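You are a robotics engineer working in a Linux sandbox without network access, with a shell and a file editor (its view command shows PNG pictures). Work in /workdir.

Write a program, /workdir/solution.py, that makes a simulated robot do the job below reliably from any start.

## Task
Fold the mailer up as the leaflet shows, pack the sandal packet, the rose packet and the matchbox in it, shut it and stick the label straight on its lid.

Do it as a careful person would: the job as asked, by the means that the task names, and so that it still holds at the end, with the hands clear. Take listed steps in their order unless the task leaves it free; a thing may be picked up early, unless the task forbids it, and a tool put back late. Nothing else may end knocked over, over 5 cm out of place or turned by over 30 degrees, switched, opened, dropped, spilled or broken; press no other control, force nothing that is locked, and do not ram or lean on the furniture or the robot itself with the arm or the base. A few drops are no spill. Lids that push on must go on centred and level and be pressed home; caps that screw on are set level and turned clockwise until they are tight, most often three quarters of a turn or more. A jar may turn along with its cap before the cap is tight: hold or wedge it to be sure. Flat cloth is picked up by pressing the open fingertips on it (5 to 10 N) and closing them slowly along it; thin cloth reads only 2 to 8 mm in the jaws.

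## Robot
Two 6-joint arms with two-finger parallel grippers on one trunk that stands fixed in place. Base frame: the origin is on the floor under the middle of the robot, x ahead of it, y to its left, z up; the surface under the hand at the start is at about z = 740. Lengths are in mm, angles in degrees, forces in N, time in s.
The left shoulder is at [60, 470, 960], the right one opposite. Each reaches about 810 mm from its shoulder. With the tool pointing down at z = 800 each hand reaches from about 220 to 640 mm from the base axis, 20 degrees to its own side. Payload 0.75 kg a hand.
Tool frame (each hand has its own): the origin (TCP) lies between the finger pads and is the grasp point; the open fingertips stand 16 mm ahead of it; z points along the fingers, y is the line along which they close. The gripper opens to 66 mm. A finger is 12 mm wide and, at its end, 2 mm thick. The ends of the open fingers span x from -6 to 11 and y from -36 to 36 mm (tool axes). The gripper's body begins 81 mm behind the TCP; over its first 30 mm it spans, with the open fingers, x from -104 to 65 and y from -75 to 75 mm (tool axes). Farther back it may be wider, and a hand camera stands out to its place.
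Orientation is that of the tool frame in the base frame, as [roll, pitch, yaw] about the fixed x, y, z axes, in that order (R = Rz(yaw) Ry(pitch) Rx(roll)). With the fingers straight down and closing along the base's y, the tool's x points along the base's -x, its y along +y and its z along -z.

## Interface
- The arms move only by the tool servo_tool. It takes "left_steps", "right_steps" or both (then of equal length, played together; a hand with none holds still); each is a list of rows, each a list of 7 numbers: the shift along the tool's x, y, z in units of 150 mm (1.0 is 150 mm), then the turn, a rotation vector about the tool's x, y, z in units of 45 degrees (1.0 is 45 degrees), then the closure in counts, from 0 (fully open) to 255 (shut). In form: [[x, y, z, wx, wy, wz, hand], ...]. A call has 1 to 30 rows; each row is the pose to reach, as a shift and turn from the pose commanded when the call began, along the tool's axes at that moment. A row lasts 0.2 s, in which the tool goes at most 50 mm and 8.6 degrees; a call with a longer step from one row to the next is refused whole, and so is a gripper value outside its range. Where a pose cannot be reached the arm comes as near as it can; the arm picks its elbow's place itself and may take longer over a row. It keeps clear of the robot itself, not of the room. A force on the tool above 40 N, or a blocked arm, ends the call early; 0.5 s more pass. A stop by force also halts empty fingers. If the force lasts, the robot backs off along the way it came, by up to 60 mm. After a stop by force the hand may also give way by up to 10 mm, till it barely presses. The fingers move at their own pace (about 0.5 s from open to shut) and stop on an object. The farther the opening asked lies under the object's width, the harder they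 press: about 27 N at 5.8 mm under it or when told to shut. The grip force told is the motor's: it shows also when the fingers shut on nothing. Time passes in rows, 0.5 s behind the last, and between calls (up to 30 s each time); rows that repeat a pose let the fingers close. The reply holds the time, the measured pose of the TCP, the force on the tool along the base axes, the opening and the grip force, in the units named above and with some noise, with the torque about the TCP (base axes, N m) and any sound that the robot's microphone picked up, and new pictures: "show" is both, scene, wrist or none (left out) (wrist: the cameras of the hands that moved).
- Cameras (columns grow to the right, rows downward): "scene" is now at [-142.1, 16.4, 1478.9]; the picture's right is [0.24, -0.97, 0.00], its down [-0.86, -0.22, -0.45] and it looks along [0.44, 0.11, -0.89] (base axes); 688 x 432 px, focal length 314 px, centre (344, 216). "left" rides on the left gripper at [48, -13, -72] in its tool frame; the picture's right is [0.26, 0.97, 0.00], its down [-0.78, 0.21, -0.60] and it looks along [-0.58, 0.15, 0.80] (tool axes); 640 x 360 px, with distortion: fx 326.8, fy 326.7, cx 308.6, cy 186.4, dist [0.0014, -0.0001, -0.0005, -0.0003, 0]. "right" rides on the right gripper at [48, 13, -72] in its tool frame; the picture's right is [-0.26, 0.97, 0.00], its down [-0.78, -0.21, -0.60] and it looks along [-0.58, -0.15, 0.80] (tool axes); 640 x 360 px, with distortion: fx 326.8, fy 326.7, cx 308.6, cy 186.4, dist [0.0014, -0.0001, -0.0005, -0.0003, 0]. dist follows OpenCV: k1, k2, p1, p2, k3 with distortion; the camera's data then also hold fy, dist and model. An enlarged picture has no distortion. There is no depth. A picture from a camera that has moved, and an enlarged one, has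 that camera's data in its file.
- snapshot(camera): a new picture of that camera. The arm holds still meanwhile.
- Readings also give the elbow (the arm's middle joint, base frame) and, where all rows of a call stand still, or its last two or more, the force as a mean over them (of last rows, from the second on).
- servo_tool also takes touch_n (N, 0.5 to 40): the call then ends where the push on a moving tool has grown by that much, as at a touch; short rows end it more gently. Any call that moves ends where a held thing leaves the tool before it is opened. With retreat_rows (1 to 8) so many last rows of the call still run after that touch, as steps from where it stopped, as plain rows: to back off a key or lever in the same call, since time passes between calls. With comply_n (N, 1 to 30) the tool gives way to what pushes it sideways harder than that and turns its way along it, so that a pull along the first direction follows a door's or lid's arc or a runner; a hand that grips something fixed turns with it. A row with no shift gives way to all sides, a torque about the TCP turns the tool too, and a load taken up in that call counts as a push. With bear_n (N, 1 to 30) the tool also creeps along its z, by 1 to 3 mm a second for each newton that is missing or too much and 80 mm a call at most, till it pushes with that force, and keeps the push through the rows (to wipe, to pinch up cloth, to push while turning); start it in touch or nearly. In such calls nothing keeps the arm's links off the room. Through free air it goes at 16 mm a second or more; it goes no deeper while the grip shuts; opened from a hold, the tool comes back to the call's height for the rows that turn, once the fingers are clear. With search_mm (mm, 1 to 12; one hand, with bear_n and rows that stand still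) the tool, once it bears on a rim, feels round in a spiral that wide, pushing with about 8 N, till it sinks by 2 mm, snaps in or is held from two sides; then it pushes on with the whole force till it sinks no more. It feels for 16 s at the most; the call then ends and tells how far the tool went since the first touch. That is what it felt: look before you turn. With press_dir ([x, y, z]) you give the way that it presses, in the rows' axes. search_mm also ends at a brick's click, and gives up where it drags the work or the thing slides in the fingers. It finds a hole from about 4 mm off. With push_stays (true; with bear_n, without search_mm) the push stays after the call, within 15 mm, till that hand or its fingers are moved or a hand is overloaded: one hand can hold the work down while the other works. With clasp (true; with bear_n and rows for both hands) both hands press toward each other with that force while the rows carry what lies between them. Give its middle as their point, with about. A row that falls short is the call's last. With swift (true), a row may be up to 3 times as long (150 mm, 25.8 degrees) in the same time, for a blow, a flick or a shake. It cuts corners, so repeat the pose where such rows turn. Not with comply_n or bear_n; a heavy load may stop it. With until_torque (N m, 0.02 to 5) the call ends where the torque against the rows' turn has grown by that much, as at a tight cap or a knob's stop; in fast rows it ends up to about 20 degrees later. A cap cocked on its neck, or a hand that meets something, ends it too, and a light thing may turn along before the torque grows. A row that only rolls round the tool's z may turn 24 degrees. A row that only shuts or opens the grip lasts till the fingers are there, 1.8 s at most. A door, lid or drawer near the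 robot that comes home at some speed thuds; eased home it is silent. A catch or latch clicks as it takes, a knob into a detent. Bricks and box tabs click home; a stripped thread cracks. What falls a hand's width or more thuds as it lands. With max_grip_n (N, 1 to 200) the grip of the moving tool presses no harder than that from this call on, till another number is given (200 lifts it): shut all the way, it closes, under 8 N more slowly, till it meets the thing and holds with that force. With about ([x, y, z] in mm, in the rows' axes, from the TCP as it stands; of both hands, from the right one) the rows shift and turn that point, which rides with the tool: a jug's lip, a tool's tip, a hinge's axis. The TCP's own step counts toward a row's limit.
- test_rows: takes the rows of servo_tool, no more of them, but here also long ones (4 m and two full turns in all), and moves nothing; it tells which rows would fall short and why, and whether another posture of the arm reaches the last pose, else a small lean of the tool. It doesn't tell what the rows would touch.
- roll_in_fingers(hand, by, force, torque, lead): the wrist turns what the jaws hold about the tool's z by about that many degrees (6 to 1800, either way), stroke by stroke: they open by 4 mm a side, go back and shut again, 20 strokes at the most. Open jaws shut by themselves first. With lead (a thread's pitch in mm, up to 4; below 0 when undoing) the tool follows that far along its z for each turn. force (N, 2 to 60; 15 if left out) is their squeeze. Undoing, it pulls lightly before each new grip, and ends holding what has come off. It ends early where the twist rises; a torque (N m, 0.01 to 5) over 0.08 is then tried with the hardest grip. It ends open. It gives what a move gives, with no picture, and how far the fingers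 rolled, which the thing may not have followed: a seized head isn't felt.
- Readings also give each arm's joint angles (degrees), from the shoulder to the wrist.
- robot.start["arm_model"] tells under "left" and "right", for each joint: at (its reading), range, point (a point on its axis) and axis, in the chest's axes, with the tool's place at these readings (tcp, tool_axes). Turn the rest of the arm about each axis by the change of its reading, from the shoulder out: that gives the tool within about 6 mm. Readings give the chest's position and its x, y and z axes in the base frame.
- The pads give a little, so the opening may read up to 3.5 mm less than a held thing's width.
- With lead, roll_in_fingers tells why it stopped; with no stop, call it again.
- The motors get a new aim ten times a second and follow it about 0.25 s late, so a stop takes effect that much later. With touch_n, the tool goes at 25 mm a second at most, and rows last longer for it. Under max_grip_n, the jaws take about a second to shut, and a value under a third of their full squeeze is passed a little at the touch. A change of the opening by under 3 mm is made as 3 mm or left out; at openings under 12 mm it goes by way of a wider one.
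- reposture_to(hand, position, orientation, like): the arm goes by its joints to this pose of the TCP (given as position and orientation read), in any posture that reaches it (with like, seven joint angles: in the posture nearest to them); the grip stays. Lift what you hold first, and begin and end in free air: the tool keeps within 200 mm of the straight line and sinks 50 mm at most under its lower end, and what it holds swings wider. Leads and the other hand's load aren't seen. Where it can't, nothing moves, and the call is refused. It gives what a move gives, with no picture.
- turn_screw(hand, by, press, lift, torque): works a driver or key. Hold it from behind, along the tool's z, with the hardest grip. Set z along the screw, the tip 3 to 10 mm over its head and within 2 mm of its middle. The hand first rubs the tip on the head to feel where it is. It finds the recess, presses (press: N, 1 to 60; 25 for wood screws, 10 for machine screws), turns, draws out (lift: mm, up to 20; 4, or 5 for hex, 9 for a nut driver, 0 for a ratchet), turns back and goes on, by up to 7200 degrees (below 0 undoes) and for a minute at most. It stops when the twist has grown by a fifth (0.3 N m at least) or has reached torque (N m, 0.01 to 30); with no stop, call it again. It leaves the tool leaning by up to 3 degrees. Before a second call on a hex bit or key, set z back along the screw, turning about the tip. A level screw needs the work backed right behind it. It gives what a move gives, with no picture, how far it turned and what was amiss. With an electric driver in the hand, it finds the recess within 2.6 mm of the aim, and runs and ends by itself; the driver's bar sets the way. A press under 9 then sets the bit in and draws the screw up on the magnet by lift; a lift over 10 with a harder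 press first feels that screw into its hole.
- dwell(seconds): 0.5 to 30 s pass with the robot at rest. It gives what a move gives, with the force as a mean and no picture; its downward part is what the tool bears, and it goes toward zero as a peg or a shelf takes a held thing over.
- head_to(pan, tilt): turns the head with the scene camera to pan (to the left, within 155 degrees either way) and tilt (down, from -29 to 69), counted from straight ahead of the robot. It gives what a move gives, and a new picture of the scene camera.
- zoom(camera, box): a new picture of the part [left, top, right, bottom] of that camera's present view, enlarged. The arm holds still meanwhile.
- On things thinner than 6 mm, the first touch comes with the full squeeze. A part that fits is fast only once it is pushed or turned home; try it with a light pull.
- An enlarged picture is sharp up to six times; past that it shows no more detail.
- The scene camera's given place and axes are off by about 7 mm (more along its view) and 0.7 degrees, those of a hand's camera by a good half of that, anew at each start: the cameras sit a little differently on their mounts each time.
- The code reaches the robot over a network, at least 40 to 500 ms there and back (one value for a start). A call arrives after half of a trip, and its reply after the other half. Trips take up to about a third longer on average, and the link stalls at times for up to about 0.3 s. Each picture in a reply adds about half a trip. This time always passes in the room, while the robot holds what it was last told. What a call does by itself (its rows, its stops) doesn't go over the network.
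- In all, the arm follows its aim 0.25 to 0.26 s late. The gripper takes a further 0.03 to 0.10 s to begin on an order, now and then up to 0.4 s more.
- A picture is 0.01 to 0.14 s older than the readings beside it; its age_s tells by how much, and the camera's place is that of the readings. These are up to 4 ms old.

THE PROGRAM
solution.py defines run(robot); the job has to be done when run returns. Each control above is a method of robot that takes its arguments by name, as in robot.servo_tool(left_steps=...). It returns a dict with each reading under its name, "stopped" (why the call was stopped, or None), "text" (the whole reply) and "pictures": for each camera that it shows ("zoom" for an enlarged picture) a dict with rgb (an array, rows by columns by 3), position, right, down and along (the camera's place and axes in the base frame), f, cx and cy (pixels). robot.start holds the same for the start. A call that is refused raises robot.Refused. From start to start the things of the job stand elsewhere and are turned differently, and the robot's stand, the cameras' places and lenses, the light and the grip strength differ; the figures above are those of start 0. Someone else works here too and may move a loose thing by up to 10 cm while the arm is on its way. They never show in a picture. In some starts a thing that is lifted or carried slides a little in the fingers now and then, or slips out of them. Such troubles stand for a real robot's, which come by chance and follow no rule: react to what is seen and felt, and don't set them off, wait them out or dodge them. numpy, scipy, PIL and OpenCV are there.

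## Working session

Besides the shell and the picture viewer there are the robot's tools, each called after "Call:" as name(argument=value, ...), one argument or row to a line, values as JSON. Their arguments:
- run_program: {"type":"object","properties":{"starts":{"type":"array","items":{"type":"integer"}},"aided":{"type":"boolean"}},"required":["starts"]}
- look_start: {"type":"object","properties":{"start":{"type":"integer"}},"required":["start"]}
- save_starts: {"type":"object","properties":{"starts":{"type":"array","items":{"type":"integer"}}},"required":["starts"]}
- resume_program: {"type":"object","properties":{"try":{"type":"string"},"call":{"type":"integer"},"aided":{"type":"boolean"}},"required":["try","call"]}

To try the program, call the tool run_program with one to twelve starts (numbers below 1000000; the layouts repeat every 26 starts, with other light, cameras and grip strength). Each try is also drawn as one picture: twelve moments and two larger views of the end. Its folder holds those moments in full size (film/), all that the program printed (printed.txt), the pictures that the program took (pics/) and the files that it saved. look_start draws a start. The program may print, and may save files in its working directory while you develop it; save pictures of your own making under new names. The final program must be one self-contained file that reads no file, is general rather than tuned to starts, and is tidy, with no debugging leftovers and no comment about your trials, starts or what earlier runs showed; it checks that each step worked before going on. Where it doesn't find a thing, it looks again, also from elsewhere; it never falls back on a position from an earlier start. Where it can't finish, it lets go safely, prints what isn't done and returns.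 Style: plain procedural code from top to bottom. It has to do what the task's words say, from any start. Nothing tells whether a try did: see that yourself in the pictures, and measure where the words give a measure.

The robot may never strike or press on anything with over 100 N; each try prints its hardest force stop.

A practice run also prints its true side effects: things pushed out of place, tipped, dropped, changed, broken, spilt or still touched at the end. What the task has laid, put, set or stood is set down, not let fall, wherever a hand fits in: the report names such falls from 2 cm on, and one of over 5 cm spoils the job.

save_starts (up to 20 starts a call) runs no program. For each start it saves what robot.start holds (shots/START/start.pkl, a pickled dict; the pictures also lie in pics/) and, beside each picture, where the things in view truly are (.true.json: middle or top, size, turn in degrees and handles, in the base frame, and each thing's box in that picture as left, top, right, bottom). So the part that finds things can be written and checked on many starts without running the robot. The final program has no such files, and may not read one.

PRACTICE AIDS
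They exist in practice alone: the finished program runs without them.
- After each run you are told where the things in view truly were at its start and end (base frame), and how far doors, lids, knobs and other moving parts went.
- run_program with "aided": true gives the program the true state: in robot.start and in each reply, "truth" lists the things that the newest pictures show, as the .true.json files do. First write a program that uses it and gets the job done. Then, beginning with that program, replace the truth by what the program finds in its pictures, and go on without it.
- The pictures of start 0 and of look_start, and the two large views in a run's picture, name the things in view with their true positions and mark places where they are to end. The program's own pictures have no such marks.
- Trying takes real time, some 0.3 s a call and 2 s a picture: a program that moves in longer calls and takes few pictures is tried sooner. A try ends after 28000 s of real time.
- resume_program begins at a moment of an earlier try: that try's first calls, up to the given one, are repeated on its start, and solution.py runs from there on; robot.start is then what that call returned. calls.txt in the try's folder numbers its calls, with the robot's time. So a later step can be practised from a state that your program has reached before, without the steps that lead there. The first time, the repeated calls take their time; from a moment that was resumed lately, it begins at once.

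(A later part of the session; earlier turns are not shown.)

```bash
cd /workdir && cat src/20_see.py src/22_track.py
```

```text
# ---------------------------------------------------------------- the flat blank

HALF_OUTLINE = [(11.2, -99), (83.3, -99), (83.3, -97.5), (105.5, -96), (130.3, -82), (130.3, -57), (127, -53.3),
                (133.8, -52), (133.8, -49.4), (184.9, -46.3), (184.9, -9.5), (187.8, -9), (187.8, 9), (184.9, 9.5),
                (184.9, 46.3), (133.8, 49.4), (133.8, 52), (127, 53.3), (130.3, 57), (130.3, 82), (105.5, 96),
                (83.3, 97.5), (80.3, 98.9), (90.7, 102.9), (100.8, 112.3), (109.5, 125.6), (117.5, 143), (117.5, 180.5),
                (78, 194), (78, 198), (73, 198), (73, 223), (71.6, 232.4), (65.3, 239.3), (55, 241.3)]
OUTLINE = np.array(HALF_OUTLINE + [(-x, y) for x, y in HALF_OUTLINE[::-1]] + [(-9, -92), (-4, -88.5), (4, -88.5), (9, -92)])


def edge_samples(polygon, step=4.0, shortest=9.0):
    """Points along an anticlockwise polygon, and the outward normals there."""
    points, normals = [], []
    for a, b in zip(polygon, np.roll(polygon, -1, 0)):
        length = np.linalg.norm(b - a)
        if length >= shortest:
            d = (b - a) / length
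            for t in np.linspace(3, length - 3, max(2, int(length / step))):
                points.append([*(a + d * t), 0])
                normals.append([d[1], -d[0], 0])
    return np.array(points), np.array(normals)


def warmth(rgb):
    """Red less blue, and that as a share of the brightness: high on card, below zero on the table."""
    im = cv2.GaussianBlur(rgb.astype(np.float32), (0, 0), 0.7)
    red = im[..., 0] - im[..., 2]
    return red, red / (im.sum(2) + 20)


def sample(image, uv):
    return map_coordinates(image, [uv[..., 1], uv[..., 0]], order=1, cval=np.nan)


def from_above(cam, x_range, y_range, pitch, height):
    """The picture laid on a level plane: rows run along the base's y, columns along its x."""
    x, y = np.meshgrid(np.arange(*x_range, pitch), np.arange(*y_range, pitch))
    uv = project(cam, np.stack([x, y, x * 0 + height], -1)).astype(np.float32)
    return cv2.remap(cam["rgb"], uv[..., 0], uv[..., 1], cv2.INTER_LINEAR)


def picture_normals(cam, points, along, outward):
    """Pixels of points on edges, and the edges' outward normals in the picture."""
    uv = project(cam, points)
    t = project(cam, points + along * 0.1) - uv
    n = np.column_stack([t[:, 1], -t[:, 0]]) / np.linalg.norm(t, axis=1)[:, None]
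    return uv, n * np.sign(((project(cam, points + outward * 0.1) - uv) * n).sum(1))[:, None]


def strongest(steps, offsets):
    """For each row of edge strengths, the offset of its peak and the peak's height."""
    top = steps.max(1, keepdims=True)
    near = abs(np.arange(steps.shape[1])[None] - steps.argmax(1)[:, None]) < 5
    weight = np.clip(steps - 0.6 * top, 0, None) * near
    return (weight * offsets).sum(1) / (weight.sum(1) + 1e-9), top[:, 0]


def card_edges(images, uv, normals, reach):
    """Where card gives way to table along each normal, within reach pixels."""
    offsets = np.arange(-reach - 3, reach + 3.01, 0.5)
    line = uv[:, None] + offsets[None, :, None] * normals[:, None]
    red, share = sample(images[0], line), sample(images[1], line)
    crossing = (share[:, :-12] > 0.06) & (share[:, 12:] < -0.02)
    shift, strength = strongest(np.nan_to_num(np.where(crossing, red[:, 4:-8] - red[:, 8:-4], 0)), offsets[6:-6])
    return uv + shift[:, None] * normals, strength > 5


def fit_to_blank(cam, pose, reaches=(30, 16, 8, 4, 3)):
    """The camera, moved till the flat blank at pose fits its picture; None if it does not fit."""
    images = warmth(cam["rgb"])
    local, outward = edge_samples(OUTLINE)
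    outward = outward @ rz(pose[2]).T
    for reach in reaches:
        points = place(pose, local)
        points[:, 2] += np.where(((cam["p"] - points) * outward).sum(1) > 0, 0.4, CARD)
        uv, normals = picture_normals(cam, points, np.cross(outward, UP), outward)
        found, ok = card_edges(images, uv, normals, reach)
        if ok.sum() < 60:
            return None

        def misfit(x):
            return np.r_[((project(nudged(cam, x), points[ok]) - found[ok]) * normals[ok]).sum(1), x * 0.02]

        fit = least_squares(misfit, np.zeros(6), loss="cauchy", f_scale=max(0.5, reach / 6))
        cam = nudged(cam, fit.x)
    return dict(cam, support=int(ok.sum())) if np.median(abs(fit.fun)) < 0.45 and ok.sum() > 80 else None


def zoom_on(points, margin=12):
    """An enlarged scene picture that holds all the points, with the scene camera's corrected pose."""
    wide = S["scene"]
    height, width = wide["rgb"].shape[:2]
    uv = project(wide, np.asarray(points))
    low, high = uv.min(0) - margin, uv.max(0) + margin
    half = np.minimum(max((high[0] - low[0]) / width, (high[1] - low[1]) / height, 1 / 6), 1) * vec(width, height) / 2
    middle = np.clip((low + high) / 2, half, vec(width, height) - half)
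    box = [int(round(x)) for x in (*(middle - half), *(middle + half))]
    return dict(camera_of(S["robot"].zoom(camera="scene", box=box)["pictures"]["zoom"]), p=wide["p"], R=wide["R"])


def blank_pose_seen(cam, pose):
    """The flat blank's pose near a rough one, with the camera's pose taken as right; None if it does not fit."""
    fitted = fit_to_blank(cam, pose)
    if fitted is None:
        return None
    corners = place(pose, np.c_[OUTLINE, np.full(len(OUTLINE), CARD)])
    uv = project(fitted, corners)
    fit = least_squares(lambda x: (project(cam, place(x, np.c_[OUTLINE, np.full(len(OUTLINE), CARD)])) - uv).ravel(), pose)
    return fit.x


# ---------------------------------------------------------------- calibration

def finger_edges(opening):
    """Points on the fingers' outlines as a hand camera sees them (tool axes), with directions along and outward."""
    near, far = vec(7.6, opening / 2, 16), vec(-2.3, opening / 2, 16)
    back = near + vec(0, 2.3, 0)
    lines = [(near, far, vec(0, -0.5, 1), np.linspace(0.2, 0.8, 6)),
             (far, far + vec(-0.353, 0.096, -1) * 35, vec(-1, -1, 0), np.linspace(0.1, 1, 10)),
             (back, back + vec(0.198, 0.443, -1) * 35, vec(1, 1, 0), np.linspace(0.1, 1, 10))]
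    rows = [np.array([a + (b - a) * t, unit(b - a), out]) * vec(1, side, 1)
            for side in (1, -1) for a, b, out, ts in lines for t in ts]
    return np.array(rows).transpose(1, 0, 2)


def find_fingers(mounted, pictures, opening):
    """The fingers' outline in the pictures of a hand camera whose pose is given in the tool's axes."""
    points, along, outward = finger_edges(opening)
    bright = cv2.GaussianBlur(np.mean([rgb.max(2) for rgb in pictures], 0).astype(np.float32), (0, 0), 0.7)
    level = np.log(bright + 25)

    def contrast(shift):
        uv, n = picture_normals(nudged(mounted, np.r_[shift, 0, 0, 0]), points, along, outward)
        return np.nanmean(np.clip(sample(level, uv + 4 * n) - sample(level, uv - 4 * n), -0.4, 0.4))

    grid = np.arange(-12, 12.1, 2)
    shift = max((vec(x, y, z) for x in grid for y in grid for z in (-9, -6, -3, 0, 3, 6, 9)), key=contrast)
    for reach in (10, 6, 3):
        uv, n = picture_normals(nudged(mounted, np.r_[shift, 0, 0, 0]), points, along, outward)
        offsets = np.arange(-reach - 1, reach + 1.01, 0.5)
        line = np.nan_to_num(sample(bright, uv[:, None] + offsets[None, :, None] * n[:, None]))
        found = uv + strongest(line[:, 2:] - line[:, :-2], offsets[1:-1])[0][:, None] * n
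        shift = least_squares(lambda x: ((project(nudged(mounted, np.r_[x, 0, 0, 0]), points) - found) * n).sum(1),
                              shift, loss="cauchy", f_scale=reach / 6).x
    return points, found, n


def viewing_poses(hand, target):
    """Poses from which a hand's camera sees the target, with the wrist bent and rolled in many ways."""
    side = SIDE[hand]
    out = unit((target - shoulder(hand)) * vec(1, 1, 0))
    across = np.cross(UP, out) * side
    poses = []
    for lean, sideways, roll in ((5, 0, -40), (25, 20, -110), (15, -28, 30), (35, -10, 100), (45, 10, 150), (0, 15, 60)):
        along = unit(-UP + out * np.tan(np.radians(lean)) + across * np.tan(np.radians(sideways)))
        R = tool_axes(along, across * side) @ rz(-roll * side)
        look = R @ vec(-0.58, 0.15 * side, 0.80)
        p = target - unit(look - UP * 0.35) * 290 - R @ vec(48, -13 * side, -72)
        p = np.clip(p, vec(270, -200, 890), vec(500, 250, 1000))
        for _ in range(30):
            if reachable(hand, p, R) and joints_for(hand, p, R)[2] > 40:
                poses.append((p, R))
                break
            p = p - out * 10
    return poses


def survey(hand, blank):
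    """Look at the flat blank from several poses; each view tells where the hand's camera truly was."""
    views, pictures = [], []
    for p, R in viewing_poses(hand, place(blank, (0, 50, 0))):
        if play({hand: rows_swing(hand, p, R, OPEN, rest=3)}, show="wrist"):
            continue
        reply = S["reply"]
        told = camera_of(reply["pictures"][hand])
        tcp, axes = read_pose(reply, hand)
        mounted = dict(told, p=axes.T @ (told["p"] - tcp), R=axes.T @ told["R"])
        pictures.append(told["rgb"])
        for twist in (0, -4, 4):
            fitted = fit_to_blank(nudged(told, np.r_[0, 0, 0, axes[:, 2] * twist]), blank)
            if fitted is not None:
                views.append((read_joints(reply, hand), fitted))
                break
    play({hand: rows_swing(hand, *parked(hand))})
    if len(views) < 4:
        return None
    return dict(views=views, mounted=mounted, fingers=find_fingers(mounted, pictures, reply[hand + "_opening"]))


def solve_calibration(surveys, blank):
    """Joint offsets and camera mounts of both arms, and the blank's true pose, that explain all the views."""
    spread = np.r_[np.tile([1.5, 0.4, 0.4, 3, 2, 5, 4, 4, 4, 0.4, 0.4, 0.4], 2), 15, 15, 2]

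    def misfit(x):
        errors = [x / spread * 0.6]
        shift = rz(x[26])
        for k, hand in enumerate(HANDS):
            own = x[12 * k:12 * k + 12]
            mounted = nudged(surveys[hand]["mounted"], own[6:])
            for q, seen in surveys[hand]["views"]:
                p, R = forward(hand, q + own[:6])
                axes = shift @ seen["R"] @ mounted["R"].T
                centre = shift @ (seen["p"] - place(blank, (0, 0, 0))) + place(blank, (0, 0, 0)) + vec(x[24], x[25], 0)
                errors.append(np.r_[centre - axes @ mounted["p"] - p, turn_of(axes @ R.T) * 4])
            points, found, normals = surveys[hand]["fingers"]
            errors.append(((project(mounted, points) - found) * normals).sum(1))
        return np.concatenate(errors)

    fit = least_squares(misfit, np.zeros(27))
    fit = least_squares(misfit, fit.x, loss="soft_l1", f_scale=0.7)
    for k, hand in enumerate(HANDS):
        S["offset"][hand] = fit.x[12 * k:12 * k + 6]
        S["mount"][hand] = nudged(surveys[hand]["mounted"], fit.x[12 * k + 6:12 * k + 12])
    return blank + fit.x[24:], float(np.sqrt(np.mean(fit.fun**2)))


def find_blank():
    """Find the flat blank in the scene picture."""
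    for _ in range(3):
        cam = zoom_on([(x, y, TABLE) for x in (200, 680) for y in (-300, 400)], margin=0)
        rough, score = search_mailer(cam)
        if score > 0.45:
            cam = zoom_on(place(rough, np.c_[OUTLINE, OUTLINE[:, 0] * 0]))
            pose = blank_pose_seen(cam, rough)
            if pose is not None:
                return pose, cam
    raise Failed("the flat mailer was not found")


def calibrate():
    """Use the flat blank as a target to learn where the fingers and the cameras truly are."""
    play({hand: rows_swing(hand, *parked(hand), OPEN) for hand in HANDS})
    S["scene"] = camera_of(S["robot"].head_to(pan=2, tilt=50)["pictures"]["scene"])
    blank, cam = find_blank()
    for _ in range(4):
        surveys = {hand: survey(hand, blank) for hand in HANDS}
        before, (blank, cam) = blank, find_blank()
        if None in surveys.values() or np.abs(wrap(blank - before)).max() > 1.0:
            continue
        true_blank, error = solve_calibration(surveys, blank)
        fitted = fit_to_blank(cam, true_blank, (60, 30, 16, 8, 4, 3))
        note("calibrated", [len(s["views"]) for s in surveys.values()], error, true_blank, S["offset"])
        if error < 1.2 and fitted is not None:
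            S["scene"].update(p=fitted["p"], R=fitted["R"])
            S["box"] = true_blank
            return
    raise Failed("the arms could not be calibrated on the blank")


# ---------------------------------------------------------------- the mailer in a picture

def list_rims():
    """Points round all panels: each one's panel, place in the flat blank, way outward, and whether it is on a cut."""
    rows = []
    for k, (name, (_, _, _, outline)) in enumerate(PANELS.items()):
        creases = [panel[1:3] for other, panel in PANELS.items() if name in (other, panel[0]) and panel[0]]
        for p, n in zip(*edge_samples(np.array(outline, float), 5.0, 7.0)):
            rows.append((k, *p[:2], CARD / 2, *n, all(abs((p[:2] - spot) @ out) > 1 for spot, out in creases)))
    rows = np.array(rows)
    return rows[:, 0].astype(int), rows[:, 1:4], rows[:, 4:7], rows[:, 7] > 0


def map_panels():
    chart = np.full((400, 400), 255, np.uint8)
    for k, (_, _, _, outline) in enumerate(PANELS.values()):
        cv2.fillPoly(chart, [np.round(np.array(outline) + (200, 120)).astype(np.int32)], k)
    return chart


RIM_PANEL, RIM_POINTS, RIM_OUTWARD, RIM_CUT = list_rims()
PANEL_CHART = map_panels()


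def panel_frames(pose, angles):
    """The turns and shifts that take each panel's points from the flat blank to the base frame."""
    frames = {"floor": (rz(pose[2]), vec(pose[0], pose[1], TABLE))}
    for name, (parent, crease, out, _) in list(PANELS.items())[1:]:
        pivot, M = vec(*crease, CARD / 2), turn(vec(out[1], -out[0], 0) * angles[name])
        frames[name] = frames[parent][0] @ M, frames[parent][0] @ (pivot - M @ pivot) + frames[parent][1]
    return np.array([f[0] for f in frames.values()]), np.array([f[1] for f in frames.values()])


def carried(frames, panels, points):
    return np.einsum("nij,nj->ni", frames[0][panels], points) + frames[1][panels]


def mailer_mask(cam, frames):
    mask = np.zeros(cam["rgb"].shape[:2], np.uint8)
    for (_, _, _, outline), M, shift in zip(PANELS.values(), *frames):
        for z in (0, CARD):
            corners = project(cam, np.c_[outline, np.full(len(outline), z)] @ M.T + shift)
            cv2.fillPoly(mask, [np.round(corners * 16).astype(np.int32)], 1, shift=4)
    return cv2.morphologyEx(mask, cv2.MORPH_CLOSE, np.ones((7, 7), np.uint8))


def hidden_by_mailer(cam, frames, points):
    hidden = np.zeros(len(points), bool)
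    for k, (M, shift) in enumerate(zip(*frames)):
        eye, ends = (cam["p"] - shift) @ M - UP * CARD / 2, (points - shift) @ M - UP * CARD / 2
        crossing = eye + (ends - eye) * (eye[2] / (eye[2] - ends[:, 2:] + 1e-9))
        u, v = np.clip(crossing[:, :2] + (200, 120), 0, 399).astype(int).T
        hidden |= (ends[:, 2] * np.sign(eye[2]) < -1) & (PANEL_CHART[v, u] == k)
    return hidden


def in_view(cam, uv):
    """Which pixels lie in the picture and are not covered by an arm."""
    inside = np.all((uv > 4) & (uv < vec(*cam["rgb"].shape[1::-1]) - 5), 1)
    for centres, radii in cam.get("arms", ()):
        sizes = cam["f"] * radii / ((centres - cam["p"]) @ cam["R"][:, 2])
        inside &= np.all(np.linalg.norm(uv[:, None] - project(cam, centres), axis=2) > sizes + 3, 1)
    return inside


def rim_normals(cam, frames):
    """The rim points' pixels, the rims' normals there, and whether a rim is seen from the side well enough."""
    uv = project(cam, carried(frames, RIM_PANEL, RIM_POINTS))
    along = project(cam, carried(frames, RIM_PANEL, RIM_POINTS + np.cross(RIM_OUTWARD, UP))) - uv
    length = np.linalg.norm(along, axis=1, keepdims=True)
    return uv, along[:, ::-1] * (1, -1) / (length + 1e-9), length[:, 0] > 0.3 * np.median(length)


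def outline_marks(cam, frames, images, reach):
    """Points on the mailer's outline: their panels, places in the flat blank, normals, where they were found, and if."""
    uv, normals, clear = rim_normals(cam, frames)
    thick = ((project(cam, carried(frames, RIM_PANEL, RIM_POINTS + UP * CARD / 2)) - uv) * normals).sum(1)
    mask = mailer_mask(cam, frames).astype(float)
    ahead, behind = (sample(mask, uv + sign * normals * (abs(thick)[:, None] + 2.5)) for sign in (1, -1))
    keep, sign = (abs(behind - ahead) > 0.9) & clear & in_view(cam, uv), np.sign(behind - ahead)
    points, normals = (RIM_POINTS + np.outer(np.sign(thick) * sign, UP) * CARD / 2)[keep], (normals * sign[:, None])[keep]
    found, ok = card_edges(images, project(cam, carried(frames, RIM_PANEL[keep], points)), normals, reach)
    return RIM_PANEL[keep], points, normals, found, ok


def flute_marks(cam, frames, images, reach):
    """The same for cut edges that face the camera, which the pattern of their flutes tells from shadows."""
    uv, normals, clear = rim_normals(cam, frames)
    points = carried(frames, RIM_PANEL, RIM_POINTS)
    facing = ((carried(frames, RIM_PANEL, RIM_POINTS + RIM_OUTWARD) - points) * (cam["p"] - points)).sum(1)
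    keep = RIM_CUT & clear & (facing > 0.6 * np.linalg.norm(cam["p"] - points, axis=1)) & ~hidden_by_mailer(cam, frames, points)
    keep &= in_view(cam, uv)
    uv, normals, offsets = uv[keep], normals[keep], np.arange(-reach, reach + 0.01, 0.5)
    line = uv[:, None] + offsets[None, :, None] * normals[:, None]
    patch = sample(cam["rgb"][..., 0].astype(np.float32), line[:, :, None] + np.arange(-6, 7)[:, None] * (normals[:, ::-1] * (1, -1))[:, None, None])
    ripple = np.median(abs(patch[..., 4:] - 2 * patch[..., 2:-2] + patch[..., :-4]), 2) / (patch.mean(2) + 30)
    shift, strength = strongest(np.nan_to_num(ripple * (sample(images[1], line) > 0.08)), offsets)
    return RIM_PANEL[keep], RIM_POINTS[keep], normals, uv + shift[:, None] * normals, strength > 0.15


def fit_mailer(cam, pose, angles, doubts, reaches=(24, 12, 6, 3)):
    """The mailer's pose, and the angles of the creases named in doubts (each with its spread), that fit its edges.
    Also the share of its outline that was found where it should be."""
    images, names = warmth(cam["rgb"]), list(doubts)
    start = np.r_[pose, [angles[name] for name in names]]
    x, spread, share = start, np.r_[30, 30, 10, list(doubts.values())], 0.0

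    def frames_of(x):
        return panel_frames(x, {**angles, **dict(zip(names, x[3:]))})

    for reach in reaches:
        outline, flutes = (marks(cam, frames_of(x), images, reach) for marks in (outline_marks, flute_marks))
        panels, points, normals, found = (np.concatenate([a[outline[4]], b[flutes[4]]]) for a, b in zip(outline[:4], flutes))
        if outline[4].sum() < 20:
            return pose, angles, 0.0

        def misfit(x):
            return np.r_[((project(cam, carried(frames_of(x), panels, points)) - found) * normals).sum(1), (x - start) / spread * 2]

        def loss(z):
            return np.where(np.arange(len(z)) < len(panels), [np.log1p(z), 1 / (1 + z), -1 / (1 + z)**2], [z, z * 0 + 1, z * 0])

        fit = least_squares(misfit, x, loss=loss, f_scale=max(0.8, reach / 4), xtol=1e-4, max_nfev=15)
        x, share = fit.x, (abs(fit.fun[:outline[4].sum()]) < 1.5).sum() / len(outline[4])
    return x[:3], {**angles, **dict(zip(names, x[3:]))}, share


def search_mailer(cam):
    """Rough pose of the mailer, folded as last seen, and how well the picture bears it out (0 to 1)."""
    pitch, x0, y0, size = 4.0, 60, -460, 72
    share = warmth(from_above(cam, (x0, 900), (y0, 560), pitch, TABLE))[1]
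    votes = ((share > 0.09) & (share < 0.36)).astype(np.float32) - (share < -0.02)
    best = (-1, None)
    for yaw in range(-180, 180, 3):
        shape = np.zeros((2 * size + 1, 2 * size + 1), np.uint8)
        for (_, _, _, outline), M, shift in zip(PANELS.values(), *panel_frames(vec(*S["box"][:2], yaw), S["angles"])):
            rays = np.c_[outline, np.zeros(len(outline))] @ M.T + shift - cam["p"]
            shadow = cam["p"][:2] + rays[:, :2] * (TABLE - cam["p"][2]) / rays[:, 2:]
            cv2.fillPoly(shape, [np.round(((shadow - S["box"][:2]) / pitch + size) * 16).astype(np.int32)], 1, shift=4)
        band = cv2.dilate(shape, np.ones((9, 9), np.uint8)) - shape
        kernel = (shape / shape.sum() - band / band.sum()).astype(np.float32) / 2
        _, score, _, (u, v) = cv2.minMaxLoc(cv2.filter2D(votes, -1, kernel, borderType=cv2.BORDER_CONSTANT))
        if score > best[0]:
            best = (score, vec(x0 + u * pitch, y0 + v * pitch, yaw))
    return best[1], best[0]
```

```bash
cd /workdir && cat src/24_things.py src/25_hand.py src/26_room.py
```

```text
# ---------------------------------------------------------------- the goods and the label in a picture

GOODS = {"sandal packet": (38, 70, 22), "rose packet": (38, 70, 22), "matchbox": (37, 56, 17)}
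SIZES = {**GOODS, "label": (60, 80, 0)}
HUES = {"sandal packet": (27, 10, 0.63), "rose packet": (-14, 22, 0.27), "matchbox": (48, 10, 0.62)}
FEEDER_TOP = 75.0


def likeness(rgb, name):
    """How much each pixel looks like that thing, from 0 to 1."""
    hue, saturation, value = cv2.cvtColor(cv2.GaussianBlur(rgb.astype(np.float32), (0, 0), 0.6), cv2.COLOR_RGB2HSV).transpose(2, 0, 1)
    if name == "label":
        return np.clip((value / np.median(value) - 1.1) * 2.5, 0, 1) * np.clip((0.36 - saturation) * 12, 0, 1)
    middle, width, least = HUES[name]
    return (np.clip((width - abs(wrap(hue - middle))) / 4 + 0.5, 0, 1) * np.clip((saturation - least) * 10 + 0.5, 0, 1)
            * np.clip(value / 15 - 2, 0, 1))


def block_corners(pose, size, base):
    return place(pose, [(x * size[0] / 2, y * size[1] / 2, base + z * size[2]) for x in (-1, 1) for y in (-1, 1) for z in (0, 1)])


def block_guesses(cam, image, size, base):
    """The few poses on the table where the image is high within the block and low around it."""
    pitch, x0, y0, half = 3.0, 170, -560, 26
    plan = from_above(dict(cam, rgb=image), (x0, 790), (y0, 560), pitch, TABLE + base + size[2] / 2)
    grid = np.stack(np.meshgrid(*[np.arange(-half, half + 1) * pitch] * 2), -1)
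    scores = []
    for yaw in range(0, 180, 10):
        outside = (abs(grid @ rz(yaw)[:2, :2]) - vec(*size[:2]) / 2).max(2)
        inner, band = outside < 0, abs(outside - 8 - size[2] / 2) < 5
        scores.append(cv2.filter2D(plan, -1, (inner / inner.sum() - band / band.sum()).astype(np.float32)))
    scores, guesses = np.array(scores), []
    while len(guesses) < 4 and scores.max() > 0.25:
        k, v, u = np.unravel_index(scores.argmax(), scores.shape)
        guesses.append(vec(x0 + u * pitch, y0 + v * pitch, 10 * k))
        scores[:, max(0, v - 12):v + 13, max(0, u - 12):u + 13] = 0
    return guesses


def fit_block(cam, image, pose, size, base):
    """The pose at which a block's outline lies on the image's edges, and the share of the outline that does."""
    scale = cam["f"] / np.linalg.norm(place(pose, (0, 0, base)) - cam["p"])
    for reach in np.array([12, 7, 4, 2.5]) * scale + 1:
        hull = cv2.convexHull(project(cam, block_corners(pose, size, base)).astype(np.float32), returnPoints=False)[:, 0]
        corners = block_corners(np.zeros(3), size, base)[hull] - UP * TABLE
        sides = [(a + (b - a) * t, b - a) for a, b in zip(corners, np.roll(corners, -1, 0))
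                 for t in np.linspace(0.1, 0.9, int(np.linalg.norm(b - a) / 3))]
        local, along = np.array(sides).transpose(1, 0, 2)
        uv = project(cam, place(pose, local))
        normals = (project(cam, place(pose, local + along * 0.01)) - uv)[:, ::-1] * (1, -1)
        normals *= (np.sign((normals * (uv - uv.mean(0))).sum(1)) / np.linalg.norm(normals, axis=1))[:, None]
        offsets, gap = np.arange(-reach, reach + 0.01, 0.5), max(1.2, scale)
        inner, outer, beyond = (sample(image, uv[:, None] + (offsets + d)[None, :, None] * normals[:, None]) for d in (-gap, gap, 4 * gap))
        shift, strength = strongest(np.nan_to_num(inner - np.maximum(outer, beyond)), offsets)
        found, ok = uv + shift[:, None] * normals, strength > 0.3
        if ok.sum() < 15:
            return pose, 0.0
        fit = least_squares(lambda x: ((project(cam, place(x, local[ok])) - found[ok]) * normals[ok]).sum(1), pose,
                            loss="cauchy", f_scale=reach / 4)
        pose = fit.x
    return pose, (abs(fit.fun) < 0.4 + 1.1 * scale).sum() / len(ok)


def find_thing(cam, name, near=None, least=0.55):
    """The pose of a good or the label in a picture, or None; near is a pose to try first."""
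    image, size, base = likeness(cam["rgb"], name), SIZES[name], FEEDER_TOP if name == "label" else CARD / 2
    if near is not None:
        pose, share = fit_block(cam, image, near, size, base)
        if share > max(least, 0.7):
            return pose
    fits = [fit_block(cam, image, guess, size, base) for guess in block_guesses(cam, image, size, base)]
    pose, share = max(fits, key=lambda fit: fit[1], default=(None, 0))
    S["share"] = share, sorted(round(f[1], 2) for f in fits)
    return pose if share > least else None


# ---------------------------------------------------------------- hand poses

def counts(opening):
    return int(round(np.clip(255 * (1 - opening / 66), 0, 255)))


def opening_of(hand):
    return S["reply"][hand + "_opening"]


def leaning(towards, closing, mount):
    """Tool axes from directions in the mailer's axes: where the wrist lies from the fingertips, the line along
    which the fingers close, and the side on which the bulky camera mount is to stand."""
    R = tool_axes(-way(*towards), way(*closing))
    return R if R[:, 0] @ way(*mount) < 0 else R @ rz(180)


def tip_at(point, R, side=0, opening=0.0):
    """TCP pose that puts a fingertip (that on the side of a direction, or the middle of both) at a point."""
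    finger = np.sign(R[:, 1] @ side) if np.ndim(side) else 0
    return point - R @ (TIP + vec(0, finger * opening / 2, 0)), R


def tip_of(hand, side=0):
    p, R = pose_of(hand)
    return p - tip_at(np.zeros(3), R, side, opening_of(hand))[0]


def corner_drop(R):
    """How far a fingertip's lower corner lies under the middle of its end."""
    return 5 * abs(R[2, 0])


def move(hand, poses, step=20.0, opening=None, rest=0, **options):
    grip = None if opening is None else counts(opening)
    return play({hand: rows_through(hand, poses, step, grip, rest)}, **options)


def shifted(pose, by):
    return pose[0] + by, pose[1]


def wait(seconds):
    S["reply"] = S["robot"].dwell(seconds=seconds)


# ---------------------------------------------------------------- keeping clear of things

def arm_balls(hand, q, opening):
    """Balls that together hold a hand and its forearm: their centres and radii. q are the true joints."""
    p, R = forward(hand, q)
    balls = [(-82, 0, -100, 28), (50, -13 * SIDE[hand], -78, 14)] + [(0, 0, z, 33) for z in (-130, -165, -200)]
    for s in (1, -1):
        balls += [(2 - 3 * t, s * (opening / 2 + 2 + 12 * t), 16 - 70 * t, 4 + 16 * t) for t in (0.05, 0.2, 0.4, 0.65, 1)]
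        balls += [(0, s * y, z, 22) for y in (20, 55) for z in (-88, -110)]
    if hand == "right" and S["carrying"]:
        balls += [(x, 0, 12, 24) for x in (-20, 20)]
    balls, fore = np.array(balls), (rz(q[0]) @ ry(q[1] + q[2] - 90))[:, 0]
    forearm = p - R[:, 2] * HAND - np.outer(np.arange(35, FOREARM, 35), fore)
    return np.vstack([p + balls[:, :3] @ R.T, forearm]), np.r_[balls[:, 3], np.full(len(forearm), 34)]


def balls_now(hand):
    return arm_balls(hand, S["aim"][hand] + S["offset"][hand], 66 * (1 - S["grip"][hand] / 255))


def block_points(pose, size, shift=(0, 0, 0)):
    """Points all through a block that stands on the table."""
    axes = [np.linspace(-a / 2, a / 2, int(a / 9) + 2) for a in size]
    return place(pose, np.stack(np.meshgrid(*axes), -1).reshape(-1, 3) + (0, 0, size[2] / 2) + shift)


def mailer_points():
    v, u = np.nonzero(PANEL_CHART[::7, ::7] < 255)
    inside = np.c_[u * 7 - 200, v * 7 - 120, u * 0]
    return carried(panel_frames(S["box"], S["angles"]), np.r_[RIM_PANEL, PANEL_CHART[v * 7, u * 7]], np.r_[RIM_POINTS, inside])


def obstacles(without=None):
    goods = [block_points(pose, GOODS[name]) for name, pose in S["goods"].items() if name not in (without, S["carrying"])]
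    return cKDTree(np.vstack([mailer_points(), S["clutter"], *goods]))


def room_for(hand, q, opening, things):
    """How far the hand, at these joints, keeps from the things, the robot's plate and the other arm."""
    centres, radii = arm_balls(hand, q + S["offset"][hand], opening)
    others, other_radii = balls_now(other(hand))
    plate = np.hypot(np.maximum(centres[:, 0] - 190, 0), np.maximum(centres[:, 2] - 830, 0))
    arm = (np.linalg.norm(centres[:, None] - others, axis=2) - other_radii).min(1)
    return (np.min([things.query(centres, distance_upper_bound=80)[0], plate, arm, centres[:, 2] - TABLE + 8], 0) - radii).min()


def plan_swing(hand, goal, opening):
    """A path of the joints to a goal, bowed upward, inward or aside as little as it takes to keep clear."""
    start, things, t = S["aim"][hand], obstacles(), np.linspace(0, 1, 41)[:, None]
    ends = [(forward(hand, q)[0], room_for(hand, q, opening, things)) for q in (start, goal)]
    bows = [vec(aside * SIDE[hand], -up - inward / 2, inward, 0, up / 2, 0)
            for up in (0, 5, 10, 17, 26, 36) for inward in (0, 14, 30) for aside in (0, 8, 18, 32)]
    best = (-np.inf, None)
    for bow in sorted(bows, key=np.linalg.norm):
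        path = start + (goal - start) * t * t * (3 - 2 * t) + np.sin(np.pi * t) * bow
        path = np.clip(path, np.minimum(JOINT_LOW + 3, np.minimum(start, goal)), np.maximum(JOINT_HIGH - 3, np.maximum(start, goal)))
        spare = np.inf
        for q in path[1:-1]:
            p = forward(hand, q)[0]
            wanted = min(22, *[room - 3 + 0.2 * np.linalg.norm(p - end) for end, room in ends])
            spare = min(spare, room_for(hand, q, opening, things) - wanted)
            if spare <= best[0]:
                break
        if spare > best[0]:
            best = (spare, path)
        if spare >= 0:
            break
    if best[0] < 0: note("  tight swing", hand, best[0], [e[1] for e in ends])
    return best[1]


def swing(hand, pose, opening=None, rest=0, **options):
    """Take the hand through the air to a pose."""
    now = 66 * (1 - S["grip"][hand] / 255)
    path = plan_swing(hand, joints_for(hand, *pose), now if opening is None else max(now, opening))
    return play({hand: rows_along(hand, path, None if opening is None else counts(opening), rest)}, **options)


def park(*hands):
    for hand in hands:
        if np.linalg.norm(aim_of(hand)[0] - parked(hand)[0]) > 20:
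            swing(hand, parked(hand))


def other(hand):
    return HANDS[hand == "left"]


# ---------------------------------------------------------------- looking

def scene_view(points, margin=12):
    return dict(zoom_on(points, margin), arms=[balls_now(hand) for hand in HANDS])


def whole_table():
    return scene_view([(x, y, TABLE) for x in (220, 700) for y in (-360, 400)], 0)


def hand_view(hand):
    """The newest picture of a hand's camera, with the camera's true pose."""
    p, R = pose_of(hand)
    mount = S["mount"][hand]
    return dict(S["reply"]["pictures"][hand], p=p + R @ mount["p"], R=R @ mount["R"])


def look(doubts=None):
    """Find the mailer again, and the angles of those creases that are in doubt. Tells how far it has moved."""
    before, doubts = S["box"], {"front": 1.5, "back": 1.5, "lid": 1.5, **(doubts or {})}
    for attempt in range(3):
        if attempt:
            S["box"] = search_mailer(whole_table())[0]
        cam = scene_view(mailer_points(), 18)
        pose, angles, share = fit_mailer(cam, S["box"], S["angles"], doubts)
        if share > 0.55:
            S["box"], S["angles"] = vec(*pose[:2], wrap(pose[2] + 90) - 90), angles
            note("look %.2f" % share, seen_against_truth(doubts))
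            return np.linalg.norm(place(pose, (150, 0, 0)) - place(before, (150, 0, 0))) / 2 + np.linalg.norm(place(pose, (-150, 0, 0)) - place(before, (-150, 0, 0))) / 2
        note("  lost %.2f" % share, pose, angles_now())
        S["box"] = before
    raise Failed("the mailer was lost from sight")


def find_on_table(name):
    """Find a good or the label anywhere on the table, then measure it in a close view."""
    size, base = SIZES[name], FEEDER_TOP if name == "label" else 0
    sides = [(130, 450), (-60, 300)] if name == "label" else [(-400, 40), (-140, 300), (-540, -160)]
    for low, high in sides + sides[:1]:
        rough = find_thing(scene_view([(x, y, TABLE + base) for x in (260, 700) for y in (low, high)], 0), name, least=0.45)
        if rough is not None:
            pose = find_thing(scene_view(block_corners(rough, size, base)), name, rough, 0.65)
            note(name, S["share"], thing_against_truth(name, pose))
            if pose is not None:
                return pose
    raise Failed(f"the {name} was not found")


def find_clutter():
    """Note where the things stand that are no part of the job, and the label's feeder."""
    cam, pitch = scene_view([(x, y, TABLE) for x in (240, 680) for y in (-520, 0)], 0), 4
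    plan = from_above(cam, (250, 680), (-520, -120), pitch, TABLE)
    hue, saturation, _ = cv2.cvtColor(plan.astype(np.float32), cv2.COLOR_RGB2HSV).transpose(2, 0, 1)
    taken = cv2.morphologyEx((((hue < 70) | (hue > 250) | (saturation > 0.45)) & (saturation > 0.25)).astype(np.uint8), cv2.MORPH_OPEN, np.ones((2, 2)))
    v, u = np.nonzero(taken)
    spots = np.c_[250 + u * pitch, -520 + v * pitch, u * 0 + TABLE]
    known = np.vstack([mailer_points()] + [block_points(pose, GOODS[name]) for name, pose in S["goods"].items()])
    spots = spots[cKDTree(project(cam, known)).query(project(cam, spots))[0] > 11 * cam["f"] / 900]
    S["clutter"] = np.vstack([spots + UP * z for z in (10, 30, 48)] + [block_points(S["label"], (120, 118, FEEDER_TOP), (0, 42, 0)),
                                                                     block_points(S["label"], (60, 24, 1), (0, -28, FEEDER_TOP))])
```

```bash
cd /workdir && cat src/30_fold.py src/40_pack.py
```

```text
# ---------------------------------------------------------------- folding

def press(hand, x, y, R, opening, force, height=CARD):
    """Set the fingertips on the flat card and press it to the table."""
    pose = tip_at(at(x, y, height + corner_drop(R) + abs(R[2, 1]) * (opening / 2 + 1)), R)
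    swing(hand, shifted(pose, UP * 85), opening, max_grip_n=200)
    move(hand, [shifted(pose, UP * 10)], rest=2)
    move(hand, [pose, (*pose, -UP * force)], step=4, rest=1)
    return pose


def press_floor(hand, x, y, towards, opening, force):
    return press(hand, x, y, leaning(towards, np.cross(towards, UP), UP - vec(*towards) * (1, 1, 0)), opening, force)


def let_go(hand):
    pose = aim_of(hand)
    play({hand: rows_through(hand, [pose, shifted(pose, UP * 8)], 4) })
    move(hand, [shifted(pose, UP * 85)])


def pry(hand, edge, out, length, mount, top, start=0.0, gap=5.0, force=7, hold=0):
    """Bend a flap up with one hand: one fingertip presses the card down just inside the crease, the other pinches
    the flap's edge towards it, and the hand tilts about the first. Tells whether the edge came along."""
    out = vec(*out)
    pivot = at(*edge, CARD) - way(*out) * (length + 3.5)
    upright, axis, down = leaning(UP, out, mount), np.cross(way(*out), UP), -UP * 13
    width = length * cos(start) + 3.5

    def pose(tilt, opening, height=0.0):
        return tip_at(pivot + UP * height, turn(axis * tilt) @ upright, -way(*out), opening)

    wide = width + gap
    swing(hand, pose(0, wide, 70), wide, max_grip_n=200)
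    move(hand, [pose(-1.5, wide, 10)], rest=2)
    move(hand, [pose(-1.5, wide), (*pose(-1.5, wide), down)], step=4, rest=1)
    move(hand, [(*pose(-1.5, width), down)], opening=width - 8, rest=6, max_grip_n=force)
    pinched = opening_of(hand)
    move(hand, [(*pose(tilt, pinched), down) for tilt in np.linspace(3, top, 5)], step=4)
    held = S["reply"][hand + "_grasp_force"] > 2
    note("pry", width, pinched, opening_of(hand), S["reply"][hand + "_grasp_force"], angles())
    if held and hold:
        wait(hold)
    move(hand, [pose(top, pinched, 1)], step=8, opening=pinched + 1, max_grip_n=200)
    move(hand, [pose(top, pinched + 5, 3)], opening=pinched + 5, rest=1)
    move(hand, [pose(top * 0.6, pinched + 5, 6), pose(0, pinched + 5, 16), pose(0, pinched + 5, 70)], step=12)
    return held


def front_wall_grasp(floor, wall, lean=31):
    """The left hand's pose for holding the front wall, with the floor rolled up about the back crease by an angle
    and the wall pointing at another angle, counted from the lid's way upward."""
    crease = vec(-35, 51 - 102 * cos(floor), 102 * sin(floor) + CARD / 2)
    along = vec(0, cos(wall), sin(wall))
    R = leaning(along - vec(tan(lean), 0, 0), (0, sin(wall), -cos(wall)), (-1, 0, 0))
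    return tip_at(at(*(crease + along * 24)), R)


def raise_front_wall():
    """With the floor held down, lift the front wall's edge on a finger pad till it stands, and take hold of it."""
    R, inward = leaning((-0.6, -0.05, 1), (0, 1, 0), (-1, 0, 0)), way(0, 1, 0)

    def pose(angle, back=0):
        return tip_at(at(-33, -51.75 - 48 * cos(angle) - back, max(48 * sin(angle) - 12, 1 + corner_drop(R))), R, -inward, 66)

    start = S["angles"]["front"]
    swing("left", shifted(pose(start, 7), UP * 70), 66, max_grip_n=200)
    move("left", [shifted(pose(start, 7), UP * 10), pose(start, 7)], step=10, rest=1)
    move("left", [pose(start)] + [(*pose(a), inward * 2.5) for a in np.linspace(start, 85, 13)], step=5, rest=1)
    p, R = front_wall_grasp(0, 95)
    play({"left": [(joints_for("left", p + inward * o / 2, R), counts(o), np.zeros(3))
                   for o in (66, 60, 50, 40, 30, 20, 10, 0, 0, 0)]})


def crease_back_wall():
    """With the lid held flat, roll the floor over it by the front wall, and back again."""
    def pose(floor, push):
        return (*front_wall_grasp(floor, 95 - floor / 4, 31 + floor / 14),
                way(0, cos(floor), -sin(floor)) * push + way(0, sin(floor), cos(floor)) * push * min(1, floor / 80))

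    press("right", 62, 178, leaning((0.6, 0.05, 1), (1, 0, 0), (0, 1, 0)), 0, 14)
    for b0, b1 in ((0, 45), (45, 90), (90, 123)):
        move("left", [pose(b, 2) for b in np.linspace(b0, b1, 7)[1:]], step=10, rest=1)
        note(state("left")); close(b1, zs=(0, 200))
    wait(8)
    move("left", [pose(b, 0) for b in np.linspace(115, 72, 5)], step=10, rest=1)
    let_go("right")
    park("right")
    close('holder gone', zs=(0, 200))
    move("left", [pose(b, 0) for b in np.linspace(65, 0, 8)], step=10, rest=1)


def crease_front_wall():
    """With the floor held down, push the front wall well past upright with the nearer finger."""
    R, inward = leaning((-0.6, 0, 1), (0, 1, 0), (-1, 0, 0)), way(0, 1, 0)

    def pose(angle, push=0):
        return (*tip_at(at(-35, -52 - 34 * cos(angle), 34 * sin(angle)), R, -inward, 40), way(0, sin(angle), cos(angle)) * push)

    move("left", [aim_of("left")], opening=40, rest=2)
    move("left", [pose(a, (a - 80) / 14) for a in np.linspace(85, 130, 6)], step=6, rest=1)
    note(state("left"), angles())
    wait(8)
    move("left", [pose(a) for a in np.linspace(115, 55, 4)] + [shifted(pose(55), way(-30, 0, 70))], step=10)


def fold_ear(hand, wall):
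    """Sweep an ear in with a fingertip, far past square, so that it springs back to about square."""
    s = -SIDE[hand]
    end, opening, lean, last = (1, 50, 0, 40) if wall == "back" else (-1, 0, 0.12, 36)
    R = leaning((0.5 * s, lean, 1), (0, 1, 0), (-s, 0, 0))

    def pose(x, y, z=17):
        return tip_at(at(s * x, end * y, z), R, way(0, end, 0), opening)

    arc = [(121, 56), (114, 41), (103, 31), (89, 28), (77, 29), (68, last - 6), (63, last)]
    swing(hand, pose(180, 78, 70), opening, max_grip_n=200)
    move(hand, [pose(155, 78), pose(123, 78)], step=12)
    move(hand, [pose(*p) for p in arc], step=8, rest=2)
    note(state(hand)); close('ear')
    wait(8)
    move(hand, [pose(*p) for p in arc[-2:1:-1]] + [pose(130, 28, 30), pose(160, 28, 85)], step=12)


def raise_side(hand):
    """Lift the side's pried end on a finger pad and push its outer wall up against the ears."""
    s = -SIDE[hand]
    R, inward = leaning((0.45 * s, -0.2, 1), (1, 0, 0), (0, 1, 0)), way(-s, 0, 0)

    def pose(x, z):
        return tip_at(at(s * x, -24, z + corner_drop(R)), R, -inward, 66)

    swing(hand, pose(198, 70), 66, max_grip_n=200)
    move(hand, [pose(198, 10), pose(196, 1.5)], step=10, rest=1)
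    for path in ([(186, 1), (180, 4), (172, 14)], [(160, 30), (145, 44)], [(128, 50), (108, 46)], [(95, 40), (84, 38)]):
        move(hand, [(*pose(x, z), inward * 1.5) for x, z in path], step=6, rest=1)
        note(state(hand)); close('side', xs=(0, 190), ys=(-70, 70))
    wait(5)
    move(hand, [pose(110, 40), pose(135, 45), pose(145, 100)], step=12)


def pinch_front_wall(hand):
    """Take the front wall by its faces and stand it up."""
    s = -SIDE[hand]

    R = leaning((0.15 * s, -cos(87), 1), (0, 1, 0), (s, 0, 0))

    def pose(angle, z=20):
        return tip_at(at(25 * s, -51 - 30 * cos(angle), z), R)

    start = S["angles"]["front"]
    swing(hand, pose(start, 95), 34, max_grip_n=200)
    move(hand, [pose(start, 60), pose(start)], step=10, rest=1)
    move(hand, [pose(88)], opening=0, rest=5, max_grip_n=15)
    move(hand, [(*pose(88), -UP * 6)], step=4, rest=1)


def stand_walls(hand):
    """With the front wall held upright, draw the back wall up by one fingertip on its ear's top edge, till the
    other fingertip comes down on the front ear. The two then hold both walls."""
    s = -SIDE[hand]

    def contact(wall, angle):
        end, t = (1, 0.15) if wall == "back" else (-1, 0.5)
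        return folded(f"{hand} {wall} ear", {**S["angles"], wall: angle}, (s * (105.5 + 24.8 * t), end * (96 - 14 * t), CARD / 2))

    a, b = contact("front", 87), contact("back", 87)
    span, middle = (b - a) * (0, 1, 1), (a[0] + b[0]) / 2
    R = leaning(np.cross((1, 0, 0), unit(span)) + (0.3 * s, 0, 0), span, (-s, 0, 0))
    opening = np.linalg.norm(span) - 3

    def pose(back, push, lift=0.0):
        b = vec(middle, *contact("back", back)[1:])
        strut = unit(vec(middle, 51, 0) - b)
        return (*tip_at(at(*(b - span / 2)) + UP * lift, R), way(*strut) * push - way(0, 1, 0) * min(push, (back - start) / 30))

    start = S["angles"]["back"]
    swing(hand, shifted(pose(start, 0), way(s * 30, -15, 50)), opening, max_grip_n=200)
    move(hand, [pose(start, 0, 10)], step=10, rest=2)
    move(hand, [pose(start, 0), pose(start, 5)], step=3, rest=1, show='both')
    note(state(hand), angles())
    for angles_ in (np.linspace(start, 75, 5), np.linspace(75, 86, 5)):
        move(hand, [pose(b, 5) for b in angles_[1:]], step=3, rest=1, show='both')
        note(state(hand), angles())
    move(hand, [(*pose(87, 0)[:2], -UP * 8)], step=3, rest=2, show='both')
    note(state(hand), angles())
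    S["angles"].update(front=87, back=87)


def roll_side(hand):
    """Roll the side's inner wall over the ears with one finger while the other backs the outer wall; then pinch
    both lightly and slide down them, which draws the tab into its slot."""
    s = -SIDE[hand]
    R, inward = leaning((0, -0.22, 1), (1, 0, 0), (0, -1, 0)), way(-s, 0, 0)

    def row(outer, fold):
        creases = {hand + " outer": outer, hand + " top": fold / 2, hand + " inner": fold / 2}
        tip, under = folded(hand + " inner", creases, [(s * 174, -3, 0), (s * 174, -3, 1)])
        opening = np.clip(88.5 - s * tip[0], 0, 44) if fold > 90 else 44
        return joints_for(hand, *tip_at(at(*tip), R, inward, opening)), counts(opening), way(*(under - tip)) * 1.5

    start = forward(hand, row(20, 20)[0] + S["offset"][hand])
    swing(hand, shifted(start, UP * 60), 44, max_grip_n=200)
    move(hand, [start], step=12)
    play({hand: [row(o, 20) for o in np.linspace(20, 72, 12)] + [row(o, f) for o, f in np.linspace((74, 25), (86, 60), 7)]}, show='both')
    note(state(hand), angles())
    play({hand: [row(86 + max(0, f - 120) / 15, f) for f in np.r_[np.linspace(65, 180, 27), 180, 180]]}, show='both')
    note(state(hand), angles())
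    pinch = tip_at(at(s * 83.3, -3, 16), R)
    move(hand, [pinch], opening=0, rest=8, max_grip_n=3, show='both')
    note(state(hand), angles())
    move(hand, [shifted(pinch, -UP * 9)], step=1, rest=2, show='both')
    note(state(hand), angles())
    return clicked()


def clicked():
    return "click" in S["reply"].get("heard", "")


def side_grasp(hand, height):
    return tip_at(at(-SIDE[hand] * 83.3, -3, height), leaning((0, -0.22, 1), (1, 0, 0), (0, -1, 0)))


def click_side(hand):
    """Press the side's top strip down till its tab clicks home."""
    pose = side_grasp(hand, 50)
    move(hand, [aim_of(hand)], opening=30, rest=3, max_grip_n=200)
    move(hand, [shifted(pose, UP * 12)], step=10)
    move(hand, [shifted(pose, UP * 10)], opening=0, rest=3)
    move(hand, [pose], step=4)
    for force in range(4, 23, 3):
        move(hand, [(*pose, -UP * force)], step=4, rest=1, show='both')
        note(force, state(hand), angles())
        if clicked():
            return True
    return False


def leave_ears(hand):
    pose = aim_of(hand)
    move(hand, [pose, shifted(pose, UP * 8)], step=3, rest=1)
    move(hand, [shifted(pose, way(-SIDE[hand] * 50, -30, 70))])


# ---------------------------------------------------------------- the goods

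BERTHS = {"sandal packet": -36, "rose packet": 36, "matchbox": 0}
GENTLE = 9


def good_grasp(pose, hold, height=0.0):
    """TCP pose that holds a good across its width. hold is (half turns, lean along it, lean across it)."""
    flip, lean, sideways = hold
    R = rz(pose[2] + 180 * flip) @ ry(sideways) @ rx(lean) @ tool_axes(-UP, vec(1, 0, 0))
    return tip_at(place(pose, (0, 0, height + 7.5 + 10 * abs(sin(sideways)))), R)


def pick(name, pose, hold):
    width = GOODS[name][0]
    swing("right", good_grasp(pose, hold, 75), width + 18, max_grip_n=200)
    move("right", [good_grasp(pose, hold, 25), good_grasp(pose, hold)], step=10, rest=2)
    move("right", [good_grasp(pose, hold)], opening=0, rest=6, max_grip_n=GENTLE)
    note(name, state("right"), S["reply"]["right_grasp_force"])
    move("right", [good_grasp(pose, hold, 10), good_grasp(pose, hold, 64)], step=12)
    return holds(name)


def holds(name):
    return abs(opening_of("right") - GOODS[name][0]) < 6


def berth(x):
    return vec(*at(x, 4, 0)[:2], S["box"][2])


def pack(name, pose):
    hold = next((flip, lean, 0) for lean in (15, 20, 25) for flip in (0, 1)
                if all(reachable("right", *good_grasp(pose, (flip, lean, 0), z)) for z in (0, 75)))
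    inside, goal = (0, *hold[1:]), berth(BERTHS[name])
    beside = good_grasp(vec(*at(230, -10, 0)[:2], S["box"][2]), inside, 70)
    move("right", [good_grasp(berth(130), inside, 70)], step=30) if aim_of("right")[0][1] > -200 else None
    swing("right", beside)
    pick(name, pose, hold)
    swing("right", beside)
    move("right", [good_grasp(berth(130), inside, 64), good_grasp(goal, inside, 64)], step=25, rest=1)
    move("right", [good_grasp(goal, inside, 12)], step=10)
    move("right", [good_grasp(goal, inside, CARD), (*good_grasp(goal, inside, CARD), -UP)], step=4, rest=2)
    note(name, state("right"))
    inward = way(-np.sign(BERTHS[name]) * 1.5, 0, 0)
    move("right", [shifted(good_grasp(goal, inside, CARD), inward)], opening=GOODS[name][0] + 5, rest=2, max_grip_n=200)
    move("right", [shifted(good_grasp(goal, inside, z), inward) for z in (20, 64)], step=12)


def spread_packets():
    """Part the two packets with the backs of the fingers, to make room between them."""
    hold = (0, 15, 0)
    move("right", [good_grasp(berth(0), hold, 64)], opening=10, rest=1)
    move("right", [good_grasp(berth(0), hold, CARD)], step=10, rest=1)
    play({"right": [(S["aim"]["right"], counts(o), np.zeros(3)) for o in (20, 26, 32, 38, 42, 42, 42, 34, 34)]})
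    move("right", [good_grasp(berth(0), hold, 64)], step=12)
```

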